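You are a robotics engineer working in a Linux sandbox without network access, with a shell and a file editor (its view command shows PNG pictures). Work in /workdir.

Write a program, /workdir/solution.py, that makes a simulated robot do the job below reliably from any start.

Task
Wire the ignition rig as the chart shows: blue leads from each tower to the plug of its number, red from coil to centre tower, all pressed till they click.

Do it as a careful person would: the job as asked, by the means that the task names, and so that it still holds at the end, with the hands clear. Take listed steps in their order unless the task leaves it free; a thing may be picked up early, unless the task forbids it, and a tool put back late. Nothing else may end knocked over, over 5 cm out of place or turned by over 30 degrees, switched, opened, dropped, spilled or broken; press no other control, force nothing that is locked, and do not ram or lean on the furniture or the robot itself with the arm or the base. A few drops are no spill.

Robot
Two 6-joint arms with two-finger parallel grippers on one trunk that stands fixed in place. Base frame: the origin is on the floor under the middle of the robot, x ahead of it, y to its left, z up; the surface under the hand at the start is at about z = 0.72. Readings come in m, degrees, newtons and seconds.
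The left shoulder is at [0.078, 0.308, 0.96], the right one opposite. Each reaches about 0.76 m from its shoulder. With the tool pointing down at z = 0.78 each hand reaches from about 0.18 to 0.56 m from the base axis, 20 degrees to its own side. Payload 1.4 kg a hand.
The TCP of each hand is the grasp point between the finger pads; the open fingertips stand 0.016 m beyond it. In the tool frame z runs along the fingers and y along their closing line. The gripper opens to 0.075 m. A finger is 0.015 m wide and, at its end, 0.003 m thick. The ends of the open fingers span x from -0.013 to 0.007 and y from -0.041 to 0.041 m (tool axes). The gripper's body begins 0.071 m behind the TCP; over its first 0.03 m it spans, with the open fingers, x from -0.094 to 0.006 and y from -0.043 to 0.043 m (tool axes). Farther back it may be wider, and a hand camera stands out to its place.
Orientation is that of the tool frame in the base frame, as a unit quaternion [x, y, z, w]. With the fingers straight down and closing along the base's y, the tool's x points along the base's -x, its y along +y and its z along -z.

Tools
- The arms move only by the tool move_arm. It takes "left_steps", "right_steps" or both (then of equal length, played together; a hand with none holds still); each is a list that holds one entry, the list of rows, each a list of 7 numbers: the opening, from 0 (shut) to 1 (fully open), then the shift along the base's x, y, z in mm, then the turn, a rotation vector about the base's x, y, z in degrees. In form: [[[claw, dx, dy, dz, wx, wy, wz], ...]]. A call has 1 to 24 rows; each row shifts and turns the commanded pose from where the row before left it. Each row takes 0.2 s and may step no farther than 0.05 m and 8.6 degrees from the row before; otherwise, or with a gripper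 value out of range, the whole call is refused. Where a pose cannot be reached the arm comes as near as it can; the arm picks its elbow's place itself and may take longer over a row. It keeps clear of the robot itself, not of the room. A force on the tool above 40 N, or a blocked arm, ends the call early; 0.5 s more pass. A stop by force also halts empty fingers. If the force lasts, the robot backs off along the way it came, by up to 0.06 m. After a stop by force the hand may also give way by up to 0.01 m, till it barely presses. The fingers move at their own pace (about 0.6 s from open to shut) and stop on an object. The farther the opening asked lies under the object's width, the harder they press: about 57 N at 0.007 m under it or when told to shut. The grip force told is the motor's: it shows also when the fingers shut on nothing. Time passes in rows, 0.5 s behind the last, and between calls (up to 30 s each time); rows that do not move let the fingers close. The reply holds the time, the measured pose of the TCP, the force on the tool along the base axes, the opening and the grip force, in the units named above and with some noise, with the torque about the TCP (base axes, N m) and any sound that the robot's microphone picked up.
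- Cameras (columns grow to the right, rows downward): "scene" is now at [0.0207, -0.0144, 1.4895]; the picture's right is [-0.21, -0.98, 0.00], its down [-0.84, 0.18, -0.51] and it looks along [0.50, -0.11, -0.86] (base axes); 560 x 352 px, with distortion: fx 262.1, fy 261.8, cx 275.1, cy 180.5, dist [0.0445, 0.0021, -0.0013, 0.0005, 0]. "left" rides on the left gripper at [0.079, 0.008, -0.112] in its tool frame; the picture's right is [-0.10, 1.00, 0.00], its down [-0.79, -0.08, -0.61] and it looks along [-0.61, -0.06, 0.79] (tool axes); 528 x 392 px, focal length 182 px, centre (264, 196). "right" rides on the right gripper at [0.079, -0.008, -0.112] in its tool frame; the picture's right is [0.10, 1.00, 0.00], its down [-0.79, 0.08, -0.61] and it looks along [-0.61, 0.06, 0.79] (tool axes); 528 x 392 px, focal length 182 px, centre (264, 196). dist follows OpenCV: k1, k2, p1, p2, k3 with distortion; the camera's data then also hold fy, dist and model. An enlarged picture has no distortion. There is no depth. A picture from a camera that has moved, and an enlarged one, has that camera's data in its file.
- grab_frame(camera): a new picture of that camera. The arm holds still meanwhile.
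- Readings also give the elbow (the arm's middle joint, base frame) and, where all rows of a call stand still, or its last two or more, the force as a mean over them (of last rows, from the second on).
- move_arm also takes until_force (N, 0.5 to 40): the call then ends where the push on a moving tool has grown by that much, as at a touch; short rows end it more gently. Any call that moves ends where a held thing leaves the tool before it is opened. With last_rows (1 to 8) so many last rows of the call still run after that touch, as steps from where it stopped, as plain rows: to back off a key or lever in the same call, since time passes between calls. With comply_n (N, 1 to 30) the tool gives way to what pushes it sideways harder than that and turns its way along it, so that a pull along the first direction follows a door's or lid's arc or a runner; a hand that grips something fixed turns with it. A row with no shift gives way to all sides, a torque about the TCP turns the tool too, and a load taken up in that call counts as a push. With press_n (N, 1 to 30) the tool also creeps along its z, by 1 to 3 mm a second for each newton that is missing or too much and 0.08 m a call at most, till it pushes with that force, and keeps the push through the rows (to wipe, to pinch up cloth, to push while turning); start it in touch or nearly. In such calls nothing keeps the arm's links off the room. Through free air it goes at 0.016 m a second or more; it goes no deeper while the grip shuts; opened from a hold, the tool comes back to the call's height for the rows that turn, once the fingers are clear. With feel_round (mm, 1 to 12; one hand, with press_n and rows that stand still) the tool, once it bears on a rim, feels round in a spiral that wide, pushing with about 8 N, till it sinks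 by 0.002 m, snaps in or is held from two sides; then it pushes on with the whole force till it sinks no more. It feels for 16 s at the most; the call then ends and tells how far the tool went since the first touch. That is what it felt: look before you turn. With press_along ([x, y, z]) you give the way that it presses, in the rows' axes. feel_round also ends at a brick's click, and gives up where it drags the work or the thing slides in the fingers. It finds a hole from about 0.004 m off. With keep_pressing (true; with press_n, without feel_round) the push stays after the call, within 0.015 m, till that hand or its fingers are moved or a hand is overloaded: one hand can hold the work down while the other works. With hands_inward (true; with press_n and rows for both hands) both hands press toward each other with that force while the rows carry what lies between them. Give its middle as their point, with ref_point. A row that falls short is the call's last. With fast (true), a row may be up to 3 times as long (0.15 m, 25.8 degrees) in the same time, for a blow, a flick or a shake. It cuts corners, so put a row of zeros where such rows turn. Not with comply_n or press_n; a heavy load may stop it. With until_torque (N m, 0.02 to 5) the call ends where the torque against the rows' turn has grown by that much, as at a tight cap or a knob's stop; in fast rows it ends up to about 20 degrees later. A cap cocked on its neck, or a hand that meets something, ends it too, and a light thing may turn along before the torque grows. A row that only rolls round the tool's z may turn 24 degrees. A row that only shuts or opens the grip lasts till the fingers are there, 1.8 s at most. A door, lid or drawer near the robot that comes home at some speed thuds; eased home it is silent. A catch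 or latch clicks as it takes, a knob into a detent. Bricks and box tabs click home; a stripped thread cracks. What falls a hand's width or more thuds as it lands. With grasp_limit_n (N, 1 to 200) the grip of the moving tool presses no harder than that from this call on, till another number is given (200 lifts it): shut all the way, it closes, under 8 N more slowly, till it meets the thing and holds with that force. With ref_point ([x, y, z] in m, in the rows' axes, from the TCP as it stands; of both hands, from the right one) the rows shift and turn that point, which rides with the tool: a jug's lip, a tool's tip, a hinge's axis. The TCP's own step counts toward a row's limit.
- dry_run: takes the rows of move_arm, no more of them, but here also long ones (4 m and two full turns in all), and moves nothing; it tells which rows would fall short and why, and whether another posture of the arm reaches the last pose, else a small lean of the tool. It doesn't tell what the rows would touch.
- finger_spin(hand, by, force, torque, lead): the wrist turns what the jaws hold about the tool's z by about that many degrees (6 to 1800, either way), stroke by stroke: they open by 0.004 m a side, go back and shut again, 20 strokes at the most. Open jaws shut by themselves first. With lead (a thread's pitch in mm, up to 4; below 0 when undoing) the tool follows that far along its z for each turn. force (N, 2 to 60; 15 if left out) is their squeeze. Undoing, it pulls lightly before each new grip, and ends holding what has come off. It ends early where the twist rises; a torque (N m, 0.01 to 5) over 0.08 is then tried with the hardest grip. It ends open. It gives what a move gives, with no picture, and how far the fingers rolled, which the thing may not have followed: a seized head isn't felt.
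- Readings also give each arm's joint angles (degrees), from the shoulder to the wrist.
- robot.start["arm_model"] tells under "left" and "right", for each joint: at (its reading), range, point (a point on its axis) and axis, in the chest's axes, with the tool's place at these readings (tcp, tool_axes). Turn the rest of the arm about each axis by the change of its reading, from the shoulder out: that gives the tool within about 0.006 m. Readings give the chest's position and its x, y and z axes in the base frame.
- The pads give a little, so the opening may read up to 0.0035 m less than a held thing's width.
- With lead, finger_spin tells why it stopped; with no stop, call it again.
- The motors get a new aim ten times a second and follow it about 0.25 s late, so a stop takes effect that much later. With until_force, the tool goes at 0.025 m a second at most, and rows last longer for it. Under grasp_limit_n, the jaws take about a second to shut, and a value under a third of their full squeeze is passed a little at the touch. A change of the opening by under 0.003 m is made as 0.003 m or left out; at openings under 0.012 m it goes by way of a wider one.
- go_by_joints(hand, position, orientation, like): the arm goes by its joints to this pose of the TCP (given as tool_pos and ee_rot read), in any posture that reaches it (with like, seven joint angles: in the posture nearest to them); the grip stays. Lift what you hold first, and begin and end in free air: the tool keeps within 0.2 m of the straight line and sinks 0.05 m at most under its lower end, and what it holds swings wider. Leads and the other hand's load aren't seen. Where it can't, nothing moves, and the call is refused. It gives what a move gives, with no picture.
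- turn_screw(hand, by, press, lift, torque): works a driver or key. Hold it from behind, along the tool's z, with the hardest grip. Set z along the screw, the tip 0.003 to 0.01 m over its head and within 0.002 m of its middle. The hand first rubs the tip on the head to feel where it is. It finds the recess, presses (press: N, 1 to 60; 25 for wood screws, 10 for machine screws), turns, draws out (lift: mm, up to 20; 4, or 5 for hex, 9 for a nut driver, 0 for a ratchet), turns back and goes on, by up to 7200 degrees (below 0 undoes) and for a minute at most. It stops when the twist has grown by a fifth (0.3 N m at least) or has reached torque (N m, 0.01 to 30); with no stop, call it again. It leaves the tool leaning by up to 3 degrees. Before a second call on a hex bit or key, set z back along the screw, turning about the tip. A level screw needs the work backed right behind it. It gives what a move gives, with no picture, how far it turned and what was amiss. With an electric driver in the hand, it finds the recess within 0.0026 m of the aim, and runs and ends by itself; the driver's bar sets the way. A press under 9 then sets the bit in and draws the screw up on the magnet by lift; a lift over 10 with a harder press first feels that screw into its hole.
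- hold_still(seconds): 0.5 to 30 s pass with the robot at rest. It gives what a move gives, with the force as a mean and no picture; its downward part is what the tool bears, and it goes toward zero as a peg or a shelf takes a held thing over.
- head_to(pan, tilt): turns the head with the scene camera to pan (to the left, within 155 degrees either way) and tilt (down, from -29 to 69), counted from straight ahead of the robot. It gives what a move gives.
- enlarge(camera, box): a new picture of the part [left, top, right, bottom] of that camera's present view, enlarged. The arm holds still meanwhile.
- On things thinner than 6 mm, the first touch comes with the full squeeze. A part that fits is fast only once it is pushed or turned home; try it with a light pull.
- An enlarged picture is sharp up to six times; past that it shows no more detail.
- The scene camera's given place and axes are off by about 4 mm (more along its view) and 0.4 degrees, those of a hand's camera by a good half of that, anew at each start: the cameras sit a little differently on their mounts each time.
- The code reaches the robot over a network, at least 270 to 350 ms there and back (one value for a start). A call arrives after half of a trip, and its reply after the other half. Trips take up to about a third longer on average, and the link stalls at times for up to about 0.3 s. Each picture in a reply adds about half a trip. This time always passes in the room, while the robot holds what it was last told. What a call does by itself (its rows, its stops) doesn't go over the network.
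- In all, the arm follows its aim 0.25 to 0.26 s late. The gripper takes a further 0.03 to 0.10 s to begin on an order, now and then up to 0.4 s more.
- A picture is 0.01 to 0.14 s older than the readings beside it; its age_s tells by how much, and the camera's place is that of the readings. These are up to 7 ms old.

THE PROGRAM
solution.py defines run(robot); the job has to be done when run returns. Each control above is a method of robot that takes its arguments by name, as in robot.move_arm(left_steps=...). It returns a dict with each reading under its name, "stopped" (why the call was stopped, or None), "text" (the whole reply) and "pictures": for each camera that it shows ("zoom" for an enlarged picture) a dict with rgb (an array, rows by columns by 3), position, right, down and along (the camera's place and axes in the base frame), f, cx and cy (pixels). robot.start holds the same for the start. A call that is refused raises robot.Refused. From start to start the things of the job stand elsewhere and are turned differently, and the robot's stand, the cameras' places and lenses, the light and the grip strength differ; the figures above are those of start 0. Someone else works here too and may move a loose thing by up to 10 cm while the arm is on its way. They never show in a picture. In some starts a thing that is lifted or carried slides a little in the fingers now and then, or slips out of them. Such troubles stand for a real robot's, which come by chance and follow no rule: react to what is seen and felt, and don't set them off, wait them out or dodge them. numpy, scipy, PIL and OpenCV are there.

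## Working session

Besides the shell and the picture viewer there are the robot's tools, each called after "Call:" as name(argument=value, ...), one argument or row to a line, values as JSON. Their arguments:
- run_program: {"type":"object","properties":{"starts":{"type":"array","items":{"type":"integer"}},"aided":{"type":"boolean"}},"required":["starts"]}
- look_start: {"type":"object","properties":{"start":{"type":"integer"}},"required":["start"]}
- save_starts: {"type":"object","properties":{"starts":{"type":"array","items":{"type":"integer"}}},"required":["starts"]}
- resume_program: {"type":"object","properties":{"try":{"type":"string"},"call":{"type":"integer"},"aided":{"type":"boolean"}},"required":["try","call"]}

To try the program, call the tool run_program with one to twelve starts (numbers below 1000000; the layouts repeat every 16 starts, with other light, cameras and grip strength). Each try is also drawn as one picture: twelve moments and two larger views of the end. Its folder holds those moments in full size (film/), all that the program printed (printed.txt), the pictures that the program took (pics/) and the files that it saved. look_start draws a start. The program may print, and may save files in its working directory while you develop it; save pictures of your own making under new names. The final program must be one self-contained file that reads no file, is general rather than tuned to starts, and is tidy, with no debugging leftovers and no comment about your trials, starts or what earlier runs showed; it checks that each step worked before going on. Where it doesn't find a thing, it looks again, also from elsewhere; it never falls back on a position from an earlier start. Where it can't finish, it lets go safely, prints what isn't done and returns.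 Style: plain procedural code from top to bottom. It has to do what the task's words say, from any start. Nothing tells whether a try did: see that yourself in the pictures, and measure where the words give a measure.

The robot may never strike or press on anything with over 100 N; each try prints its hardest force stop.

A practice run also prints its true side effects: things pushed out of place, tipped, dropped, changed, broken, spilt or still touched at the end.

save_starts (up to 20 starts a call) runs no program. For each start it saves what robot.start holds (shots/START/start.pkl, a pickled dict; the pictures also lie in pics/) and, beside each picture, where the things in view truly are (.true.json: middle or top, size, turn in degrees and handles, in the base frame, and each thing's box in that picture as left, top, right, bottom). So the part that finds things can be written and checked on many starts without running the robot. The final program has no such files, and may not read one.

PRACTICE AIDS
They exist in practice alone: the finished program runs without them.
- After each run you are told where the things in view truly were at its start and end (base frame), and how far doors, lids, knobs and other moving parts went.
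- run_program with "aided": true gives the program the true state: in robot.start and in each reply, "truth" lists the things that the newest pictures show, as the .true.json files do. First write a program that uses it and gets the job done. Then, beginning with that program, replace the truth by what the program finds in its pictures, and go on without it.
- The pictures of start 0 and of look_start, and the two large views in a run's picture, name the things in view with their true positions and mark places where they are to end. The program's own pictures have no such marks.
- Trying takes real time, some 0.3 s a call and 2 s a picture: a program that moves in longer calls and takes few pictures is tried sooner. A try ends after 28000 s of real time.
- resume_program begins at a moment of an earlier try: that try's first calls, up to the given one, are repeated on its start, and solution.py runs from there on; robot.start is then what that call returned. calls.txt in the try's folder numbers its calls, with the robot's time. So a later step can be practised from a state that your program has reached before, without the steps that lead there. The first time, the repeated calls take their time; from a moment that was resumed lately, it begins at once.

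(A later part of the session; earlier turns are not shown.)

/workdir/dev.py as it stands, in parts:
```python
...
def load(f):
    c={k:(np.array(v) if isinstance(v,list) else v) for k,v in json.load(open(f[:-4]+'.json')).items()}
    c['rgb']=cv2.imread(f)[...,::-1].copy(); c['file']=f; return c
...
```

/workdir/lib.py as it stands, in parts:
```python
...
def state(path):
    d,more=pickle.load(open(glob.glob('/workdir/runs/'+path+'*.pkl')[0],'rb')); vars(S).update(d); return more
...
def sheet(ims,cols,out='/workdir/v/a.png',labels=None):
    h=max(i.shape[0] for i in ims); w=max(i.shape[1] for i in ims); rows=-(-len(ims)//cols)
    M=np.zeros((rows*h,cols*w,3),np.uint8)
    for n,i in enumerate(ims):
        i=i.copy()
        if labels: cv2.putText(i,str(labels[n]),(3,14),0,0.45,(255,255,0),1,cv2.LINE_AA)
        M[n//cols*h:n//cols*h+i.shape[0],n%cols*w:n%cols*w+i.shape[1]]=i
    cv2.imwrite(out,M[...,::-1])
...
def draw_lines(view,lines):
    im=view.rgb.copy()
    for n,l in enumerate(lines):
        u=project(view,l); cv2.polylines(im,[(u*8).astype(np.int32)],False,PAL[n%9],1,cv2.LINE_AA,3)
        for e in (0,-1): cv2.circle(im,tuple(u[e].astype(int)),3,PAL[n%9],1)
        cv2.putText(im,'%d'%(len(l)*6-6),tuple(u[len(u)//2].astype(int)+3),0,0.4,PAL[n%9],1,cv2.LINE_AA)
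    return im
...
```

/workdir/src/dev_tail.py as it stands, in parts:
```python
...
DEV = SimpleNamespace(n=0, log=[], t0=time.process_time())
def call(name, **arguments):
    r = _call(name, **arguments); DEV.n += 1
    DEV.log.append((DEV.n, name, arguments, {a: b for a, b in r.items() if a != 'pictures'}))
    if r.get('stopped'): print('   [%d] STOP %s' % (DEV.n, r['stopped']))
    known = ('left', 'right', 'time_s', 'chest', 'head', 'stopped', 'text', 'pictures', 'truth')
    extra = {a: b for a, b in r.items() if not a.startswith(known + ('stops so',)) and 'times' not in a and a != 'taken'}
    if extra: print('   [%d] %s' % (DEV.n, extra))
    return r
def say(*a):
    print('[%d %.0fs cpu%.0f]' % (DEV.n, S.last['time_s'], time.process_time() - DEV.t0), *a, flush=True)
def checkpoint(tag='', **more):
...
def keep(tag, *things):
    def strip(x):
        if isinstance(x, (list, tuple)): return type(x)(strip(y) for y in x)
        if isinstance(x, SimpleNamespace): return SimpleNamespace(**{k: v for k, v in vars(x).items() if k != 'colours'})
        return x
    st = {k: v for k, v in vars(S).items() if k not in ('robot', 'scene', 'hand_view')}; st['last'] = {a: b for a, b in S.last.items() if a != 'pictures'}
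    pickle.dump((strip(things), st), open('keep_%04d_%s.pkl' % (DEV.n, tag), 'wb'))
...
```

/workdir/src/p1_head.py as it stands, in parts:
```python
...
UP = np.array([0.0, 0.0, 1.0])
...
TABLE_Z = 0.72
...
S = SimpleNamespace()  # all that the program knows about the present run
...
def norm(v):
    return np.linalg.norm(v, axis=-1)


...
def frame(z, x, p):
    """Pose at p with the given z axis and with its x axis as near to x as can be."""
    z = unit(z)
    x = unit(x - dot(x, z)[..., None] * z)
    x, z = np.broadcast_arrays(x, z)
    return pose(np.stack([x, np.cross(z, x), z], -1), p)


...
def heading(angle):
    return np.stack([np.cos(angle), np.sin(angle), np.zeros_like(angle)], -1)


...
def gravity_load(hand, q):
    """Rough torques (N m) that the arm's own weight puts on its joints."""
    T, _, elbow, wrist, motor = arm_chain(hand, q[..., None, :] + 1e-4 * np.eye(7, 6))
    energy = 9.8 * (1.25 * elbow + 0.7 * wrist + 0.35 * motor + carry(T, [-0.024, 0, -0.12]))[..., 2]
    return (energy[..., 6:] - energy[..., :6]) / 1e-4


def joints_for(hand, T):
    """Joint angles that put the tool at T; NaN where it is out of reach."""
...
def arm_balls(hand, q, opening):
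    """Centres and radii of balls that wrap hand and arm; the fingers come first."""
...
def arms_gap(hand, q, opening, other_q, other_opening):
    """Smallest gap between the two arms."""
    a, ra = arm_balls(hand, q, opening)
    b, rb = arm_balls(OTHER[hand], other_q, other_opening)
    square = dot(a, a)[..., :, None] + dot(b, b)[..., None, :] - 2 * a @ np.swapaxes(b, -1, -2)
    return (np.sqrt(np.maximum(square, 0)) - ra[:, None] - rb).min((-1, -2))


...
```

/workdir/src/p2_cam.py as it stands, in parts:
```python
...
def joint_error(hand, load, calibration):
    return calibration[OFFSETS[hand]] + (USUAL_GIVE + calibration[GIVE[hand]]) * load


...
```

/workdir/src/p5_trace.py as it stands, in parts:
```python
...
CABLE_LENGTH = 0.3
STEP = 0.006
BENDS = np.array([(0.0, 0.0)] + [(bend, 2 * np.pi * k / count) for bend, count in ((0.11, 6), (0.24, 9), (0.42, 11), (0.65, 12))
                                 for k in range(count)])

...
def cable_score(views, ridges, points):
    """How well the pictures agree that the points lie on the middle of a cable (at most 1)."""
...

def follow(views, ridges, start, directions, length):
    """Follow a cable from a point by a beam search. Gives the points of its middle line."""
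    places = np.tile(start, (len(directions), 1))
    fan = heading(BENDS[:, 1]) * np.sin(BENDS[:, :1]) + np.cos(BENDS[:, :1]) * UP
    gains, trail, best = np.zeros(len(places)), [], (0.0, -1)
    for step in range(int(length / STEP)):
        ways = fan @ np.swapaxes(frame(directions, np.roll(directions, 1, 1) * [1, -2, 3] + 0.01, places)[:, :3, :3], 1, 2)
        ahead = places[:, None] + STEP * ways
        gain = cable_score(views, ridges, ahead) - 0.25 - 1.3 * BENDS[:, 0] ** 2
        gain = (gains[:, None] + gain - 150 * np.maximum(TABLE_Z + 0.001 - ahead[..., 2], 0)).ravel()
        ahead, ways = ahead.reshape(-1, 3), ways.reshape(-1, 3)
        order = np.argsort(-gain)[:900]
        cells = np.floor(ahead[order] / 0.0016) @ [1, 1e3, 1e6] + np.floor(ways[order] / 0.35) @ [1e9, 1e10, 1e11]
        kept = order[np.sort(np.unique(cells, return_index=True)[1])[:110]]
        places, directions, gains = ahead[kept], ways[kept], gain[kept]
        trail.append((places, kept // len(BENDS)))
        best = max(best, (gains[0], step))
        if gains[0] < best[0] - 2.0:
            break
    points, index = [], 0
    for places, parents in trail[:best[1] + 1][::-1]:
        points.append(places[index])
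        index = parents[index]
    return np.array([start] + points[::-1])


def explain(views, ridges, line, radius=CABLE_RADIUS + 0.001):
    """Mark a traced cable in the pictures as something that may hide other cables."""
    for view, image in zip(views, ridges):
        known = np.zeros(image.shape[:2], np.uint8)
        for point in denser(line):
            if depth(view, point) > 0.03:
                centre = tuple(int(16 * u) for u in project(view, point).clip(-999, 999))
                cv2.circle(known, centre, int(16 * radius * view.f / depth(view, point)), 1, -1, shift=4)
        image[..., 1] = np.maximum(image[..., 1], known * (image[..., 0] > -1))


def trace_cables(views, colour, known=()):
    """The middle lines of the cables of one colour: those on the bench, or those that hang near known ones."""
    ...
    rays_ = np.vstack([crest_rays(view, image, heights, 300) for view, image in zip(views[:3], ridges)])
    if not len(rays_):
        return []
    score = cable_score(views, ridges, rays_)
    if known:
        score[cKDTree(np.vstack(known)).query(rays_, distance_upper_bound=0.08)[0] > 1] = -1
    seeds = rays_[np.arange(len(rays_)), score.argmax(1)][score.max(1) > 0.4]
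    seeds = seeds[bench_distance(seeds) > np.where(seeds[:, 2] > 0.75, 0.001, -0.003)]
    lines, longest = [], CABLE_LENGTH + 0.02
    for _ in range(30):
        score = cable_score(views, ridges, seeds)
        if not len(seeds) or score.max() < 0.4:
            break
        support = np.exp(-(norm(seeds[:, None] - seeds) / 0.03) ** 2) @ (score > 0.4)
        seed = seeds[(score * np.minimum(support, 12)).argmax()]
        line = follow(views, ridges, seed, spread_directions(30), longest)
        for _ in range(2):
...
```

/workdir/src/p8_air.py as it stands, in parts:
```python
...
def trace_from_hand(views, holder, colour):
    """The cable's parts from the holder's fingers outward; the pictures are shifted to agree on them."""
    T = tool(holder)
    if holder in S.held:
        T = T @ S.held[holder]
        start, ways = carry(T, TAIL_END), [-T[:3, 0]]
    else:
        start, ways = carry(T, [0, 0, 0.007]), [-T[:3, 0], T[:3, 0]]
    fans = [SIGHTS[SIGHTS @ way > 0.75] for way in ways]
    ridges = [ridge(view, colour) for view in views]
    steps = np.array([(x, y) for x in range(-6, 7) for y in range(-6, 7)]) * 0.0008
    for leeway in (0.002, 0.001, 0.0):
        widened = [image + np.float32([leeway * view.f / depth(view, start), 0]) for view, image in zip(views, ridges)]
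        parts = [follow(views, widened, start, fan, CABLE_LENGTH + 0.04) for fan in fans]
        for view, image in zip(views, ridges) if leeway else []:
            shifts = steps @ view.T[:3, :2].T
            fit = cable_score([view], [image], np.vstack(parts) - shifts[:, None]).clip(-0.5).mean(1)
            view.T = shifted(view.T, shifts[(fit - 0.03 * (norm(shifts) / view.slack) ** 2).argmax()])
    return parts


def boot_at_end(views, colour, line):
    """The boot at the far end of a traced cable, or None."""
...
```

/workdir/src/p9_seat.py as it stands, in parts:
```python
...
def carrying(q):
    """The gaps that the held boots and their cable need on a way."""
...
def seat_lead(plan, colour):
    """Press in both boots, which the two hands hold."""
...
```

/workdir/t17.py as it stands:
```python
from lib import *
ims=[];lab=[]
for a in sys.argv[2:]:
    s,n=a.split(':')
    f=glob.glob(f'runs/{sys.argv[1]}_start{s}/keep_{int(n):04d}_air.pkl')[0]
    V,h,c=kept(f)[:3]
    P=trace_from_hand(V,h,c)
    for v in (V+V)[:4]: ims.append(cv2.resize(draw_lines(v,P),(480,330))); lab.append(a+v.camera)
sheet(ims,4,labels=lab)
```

View /workdir/v/a.png

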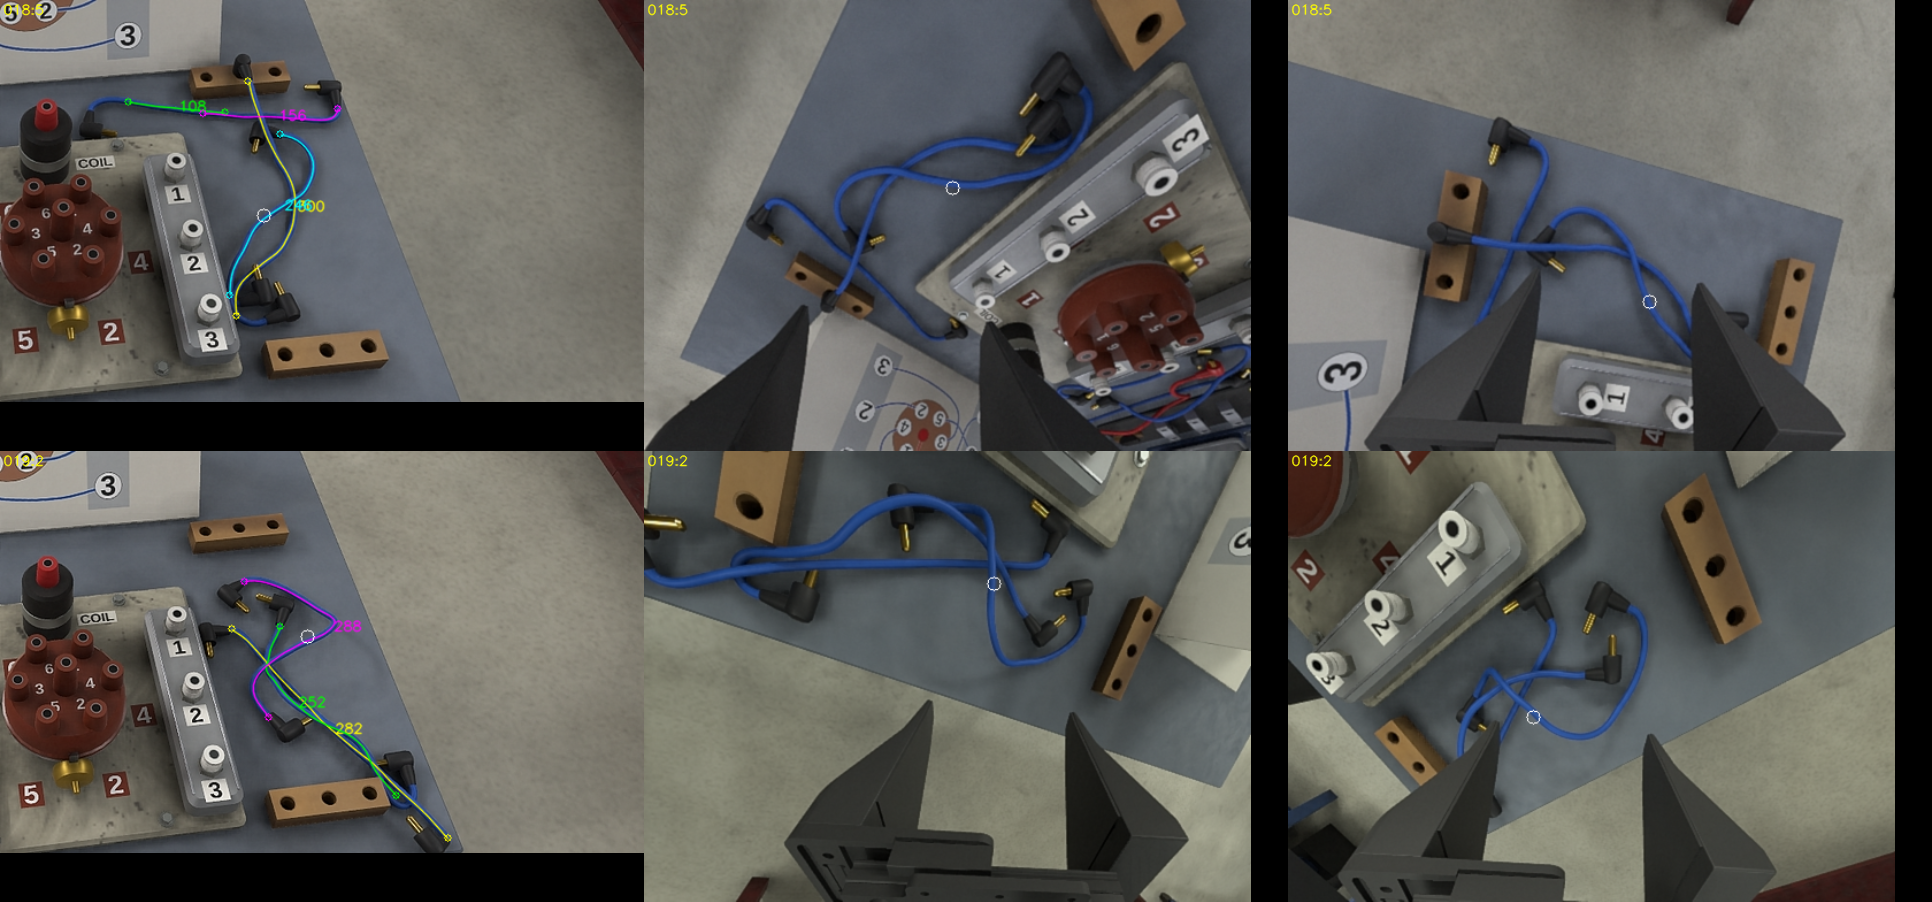

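```bash
cd /workdir
python3 - <<'E'
s=open('src/p5_trace.py').read()
s=s.replace("for bend, count in ((0.11, 6), (0.24, 9), (0.42, 11), (0.65, 12))","for bend, count in ((0.11, 6), (0.24, 9), (0.42, 11), (0.65, 12), (0.9, 14))")
a=s.index('def follow('); b=s.index('def explain')
s=s[:a]+'''def follow(views, ridges, start, directions, length):
    """Follow a cable from a point by a beam search. Gives the points of its middle line."""
    paths = np.tile(start, (len(directions), 1, 1))
    fan = heading(BENDS[:, 1]) * np.sin(BENDS[:, :1]) + np.cos(BENDS[:, :1]) * UP
    bending = 1.3 * BENDS[:, 0] ** 2 / (1 + SOFT * BENDS[:, 0] ** 2)
    gains, best, line = np.zeros(len(paths)), 0.0, paths[0]
    for step in range(int(length / STEP)):
        ways = fan @ np.swapaxes(frame(directions, np.roll(directions, 1, 1) * [1, -2, 3] + 0.01, start)[:, :3, :3], 1, 2)
        ahead = paths[:, -1:] + STEP * ways
        gain = gains[:, None] + cable_score(views, ridges, ahead) - 0.25 - bending - 150 * np.maximum(TABLE_Z + 0.001 - ahead[..., 2], 0)
        order = np.argsort(-gain, None)[:900]
        ahead, ways, gain, parents = ahead.reshape(-1, 3)[order], ways.reshape(-1, 3)[order], gain.ravel()[order], order // len(BENDS)
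        if step > 2:
            gain = gain - 250 * np.maximum(0.009 - norm(paths[parents, :-2] - ahead[:, None]).min(1), 0)
        order = np.argsort(-gain)
        cells = np.floor(ahead[order] / 0.0016) @ [1, 1e3, 1e6] + np.floor(ways[order] / 0.35) @ [1e9, 1e10, 1e11]
        kept = order[np.sort(np.unique(cells, return_index=True)[1])[:130]]
        paths, directions, gains = np.concatenate([paths[parents[kept]], ahead[kept, None]], 1), ways[kept], gain[kept]
        if gains[0] > best:
            best, line = gains[0], paths[0]
        if gains[0] < best - 2.0:
            break
    return line.copy()


'''+s[b:]
s=s.replace("STEP = 0.006\n","STEP = 0.006\nSOFT = 2.0\n")
s=s.replace("lines, longest = [], CABLE_LENGTH + 0.02","lines, longest = [], CABLE_LENGTH + STEP")
open('src/p5_trace.py','w').write(s)
s=open('src/p8_air.py').read()
s=s.replace("fan, CABLE_LENGTH + 0.04)","fan, CABLE_LENGTH + 2 * STEP)")
open('src/p8_air.py','w').write(s)
s=open('src/dev_tail.py').read()
s=s.replace("*a, flush=True)","*a, flush=True, file=open('log.txt', 'a'))").replace("print('   [%d] STOP %s' % (DEV.n, r['stopped']))","say('STOP', r['stopped'][:110])").replace("print('   [%d] %s' % (DEV.n, extra))","say(str(extra)[:200])")
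s=s.replace("    return r\ndef say","    if r.get('stopped') and 'blocked' in r['stopped']: keep('blocked')\n    return r\ndef say")
open('src/dev_tail.py','w').write(s)
E
cat > t20.py <<'E'
from lib import *
import lib
lib.say=lambda *a:None
lib.SOFT=float(sys.argv[1])
for r in sys.argv[2:]:
  for d in sorted(glob.glob(f'runs/{r}_start*')):
    o=[]
    for f in sorted(glob.glob(d+'/keep*air.pkl')):
        V,h,c=kept(f)[:3]
        P=trace_from_hand(V,h,c)
        o.append(f[-12:-8].lstrip('0')+':'+'/'.join('%d%s'%(6*len(p)-6,'' if boot_at_end(V,c,p) is None else '*') for p in P))
    print(d[5:],' '.join(o),flush=True)
E
(python3 t20.py 2 019 > v/o1.txt &  python3 t20.py 0.7 019 > v/o2.txt; wait); cat v/o1.txt v/o2.txt
```

```text
019_start0 81:198*/108* 89:216*/102* 97:228*/102* 106:198*/108* 115:210*/108* 123:198*/84 132:192*/114*
019_start1 77:186*/102* 109:294* 118:294* 126:306* 134:300* 143:300* 145:0 154:294*
019_start2 78:186*/198*
019_start3 80:174*/180* 88:180*/186* 96:186*/120* 121:192*/0 129:180*/120* 137:192*/114* 165:294*
019_start4 76:144*/156* 102:312 110:300* 118:42 126:90 134:294* 142:300* 150:0
019_start7 82:126/138* 110:312 119:180 127:234 135:186 143:312 152:186 160:186
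019_start0 81:186*/84 89:192/102* 97:222*/102 106:198*/108 115:210*/102* 123:168/90 132:198*/90
019_start1 77:186*/108* 109:294* 118:294* 126:300* 134:300* 143:294* 145:0 154:294
019_start2 78:186*/240*
019_start3 80:174*/180* 88:174*/126 96:186*/114* 121:198*/0 129:180*/114* 137:192*/114 165:294*
019_start4 76:144*/156* 102:312 110:294* 118:42 126:90 134:60 142:294* 150:0
019_start7 82:126/180* 110:312 119:180 127:240 135:186 143:312 152:180 160:192
```

```bash
cd /workdir && python3 t17.py 019 4:102 4:118 4:126 3:88 && cat > t21.py <<'E'
from lib import *
import lib
ims=[];lab=[]
for f in sorted(glob.glob('runs/01[89]_start*/keep_*pick.pkl'))[:16]:
    V,found,options=kept(f); t=time.time()
    L=[l for c in ('blue','red') for l in trace_cables(V,c)]
    ims.append(cv2.resize(draw_lines(V[0],L),(480,310))); lab.append(f[5:15]+' %.1fs'%(time.time()-t))
sheet(ims,4,'v/b.png',labels=lab)
E
python3 t21.py
```

```text
(no output)
```

View /workdir/v/a.png

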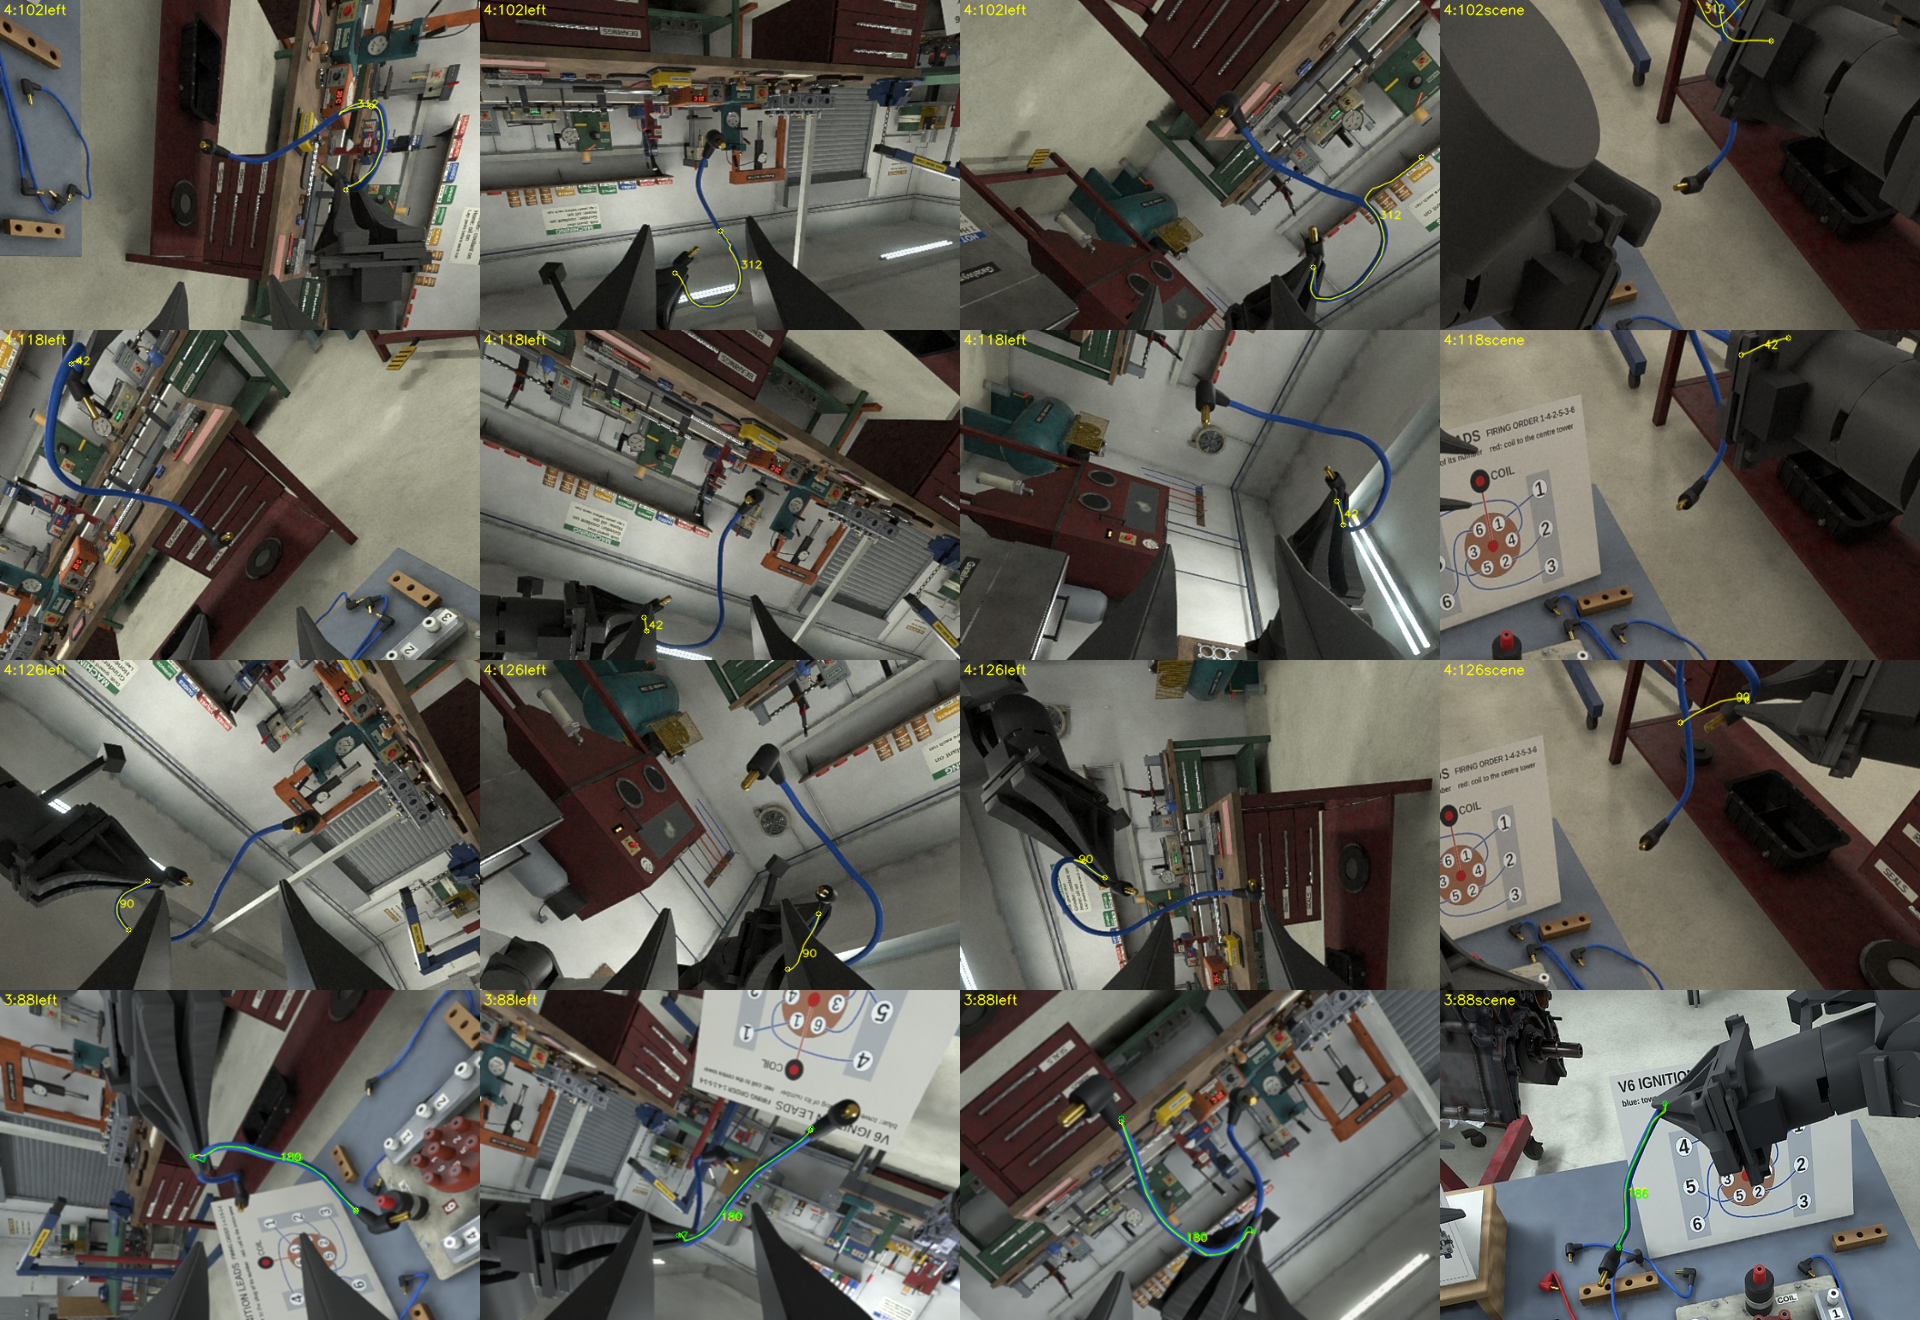

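View /workdir/v/b.png

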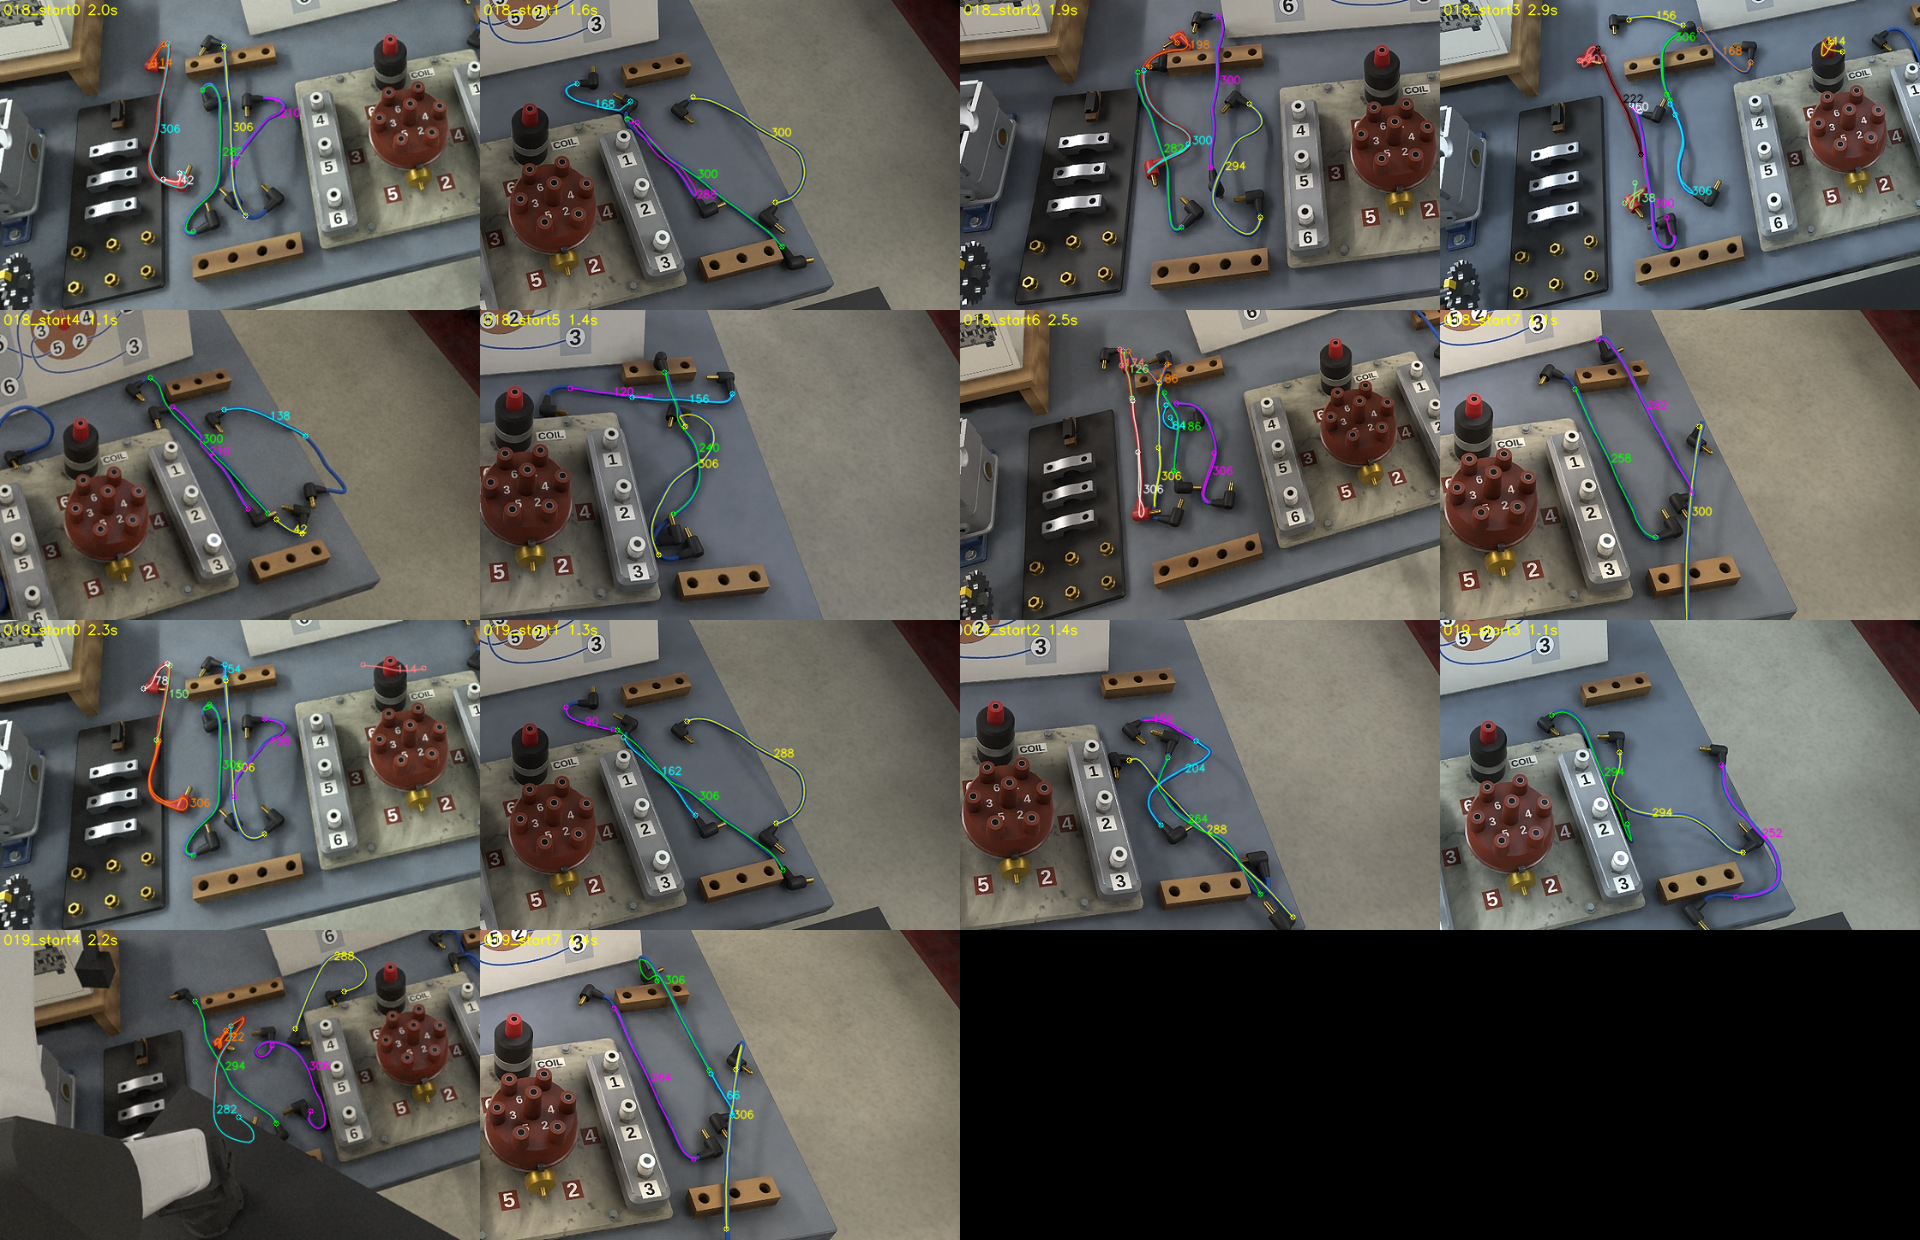

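```bash
cd /workdir && cat > t22.py <<'E'
from lib import *
import lib
m=state('019_start3/ck_0187'); 
def fake(paths,origin=None,**o):
    q={h:joints_for(h,np.array(p)) for h,p in paths.items()}
    qt={h:q[h]+joint_error(h,gravity_load(h,q[h]),S.calibration) for h in q}
    for qq in (q,qt): print((arms_gap('left',qq['left'],.01,qq['right'],.01)*1000).round())
    k=31; a,ra=arm_balls('left',qt['left'][k],.01); b,rb=arm_balls('right',qt['right'][k],.01); d=norm(a[:,None]-b)-ra[:,None]-rb; print(np.unravel_index(d.argmin(),d.shape),d.shape, np.degrees(qt['left'][k]),np.degrees(qt['right'][k]))
    print((carrying(qt)[-1]*1000).round())
    return 'x'
lib.play=fake
seat_lead(m['plan'],'blue')
E
python3 t22.py; ls runs/019_start3/film; python3 -c "
import json;d=json.load(open('/workdir/runs/019_start3/pics/'+sorted(__import__('os').listdir('/workdir/runs/019_start3/pics'))[-2]));print(d)" | cut -c1-300
```

```text
seat {'left': 'plug 5', 'right': 'tower 5'} {'left': np.float64(60.0), 'right': np.float64(100.0)} cost 2.4 {'left': np.float64(0.5), 'right': np.float64(0.5)}
[207. 207. 207. 205. 202. 199. 194. 189. 183. 175. 168. 161. 154. 147. 140. 133. 127. 121. 114. 107. 101.  95.  90.  87.  86.  78.  60.  41.  23.  10.   2.   1.   6.  14.  24.  34.  41.  41.  38.
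  36.  35.  34.  33.]
[197. 197. 196. 196. 196. 194. 191. 187. 183. 177. 170. 163. 157. 150. 144. 137. 131. 124. 118. 112. 106. 101.  97.  95.  89.  80.  71.  52.  35.  22.  14.  12.  15.  21.  29.  38.  47.  52.  51.
  48.  46.  44.  40.]
(np.int64(38), np.int64(41)) (49, 49) [23.5814 25.5958 74.5791 56.9522 72.6294 70.7045] [ 56.0568  10.7911 109.0798  30.8724 112.7757 -19.9949]
[-16. -15. -14. -12. -10.  -9.  -7.  -5.  -3.  -1.   2.   4.   7.  10.  13.  16.  19.  23.  26.  30.  34.  38.  43.  45.  47.  48.  49.  50.  51.  51.  51.  50.  49.  49.  48.  47.  46.  44.  43.
  42.  41.  40.  39.]
00_0s.png
01_11s.png
02_42s.png
03_58s.png
04_88s.png
05_111s.png
06_148s.png
07_180s.png
08_227s.png
09_271s.png
10_343s.png
11_389s.png
{'position': [0.0217, -0.016, 1.4908], 'right': [-0.2309, -0.973, 0.0], 'down': [-0.8251, 0.1958, -0.5299], 'along': [0.5156, -0.1223, -0.8481], 'f': 660.4, 'cx': 247.4, 'cy': 127.9, 'age_s': 0.02}
```

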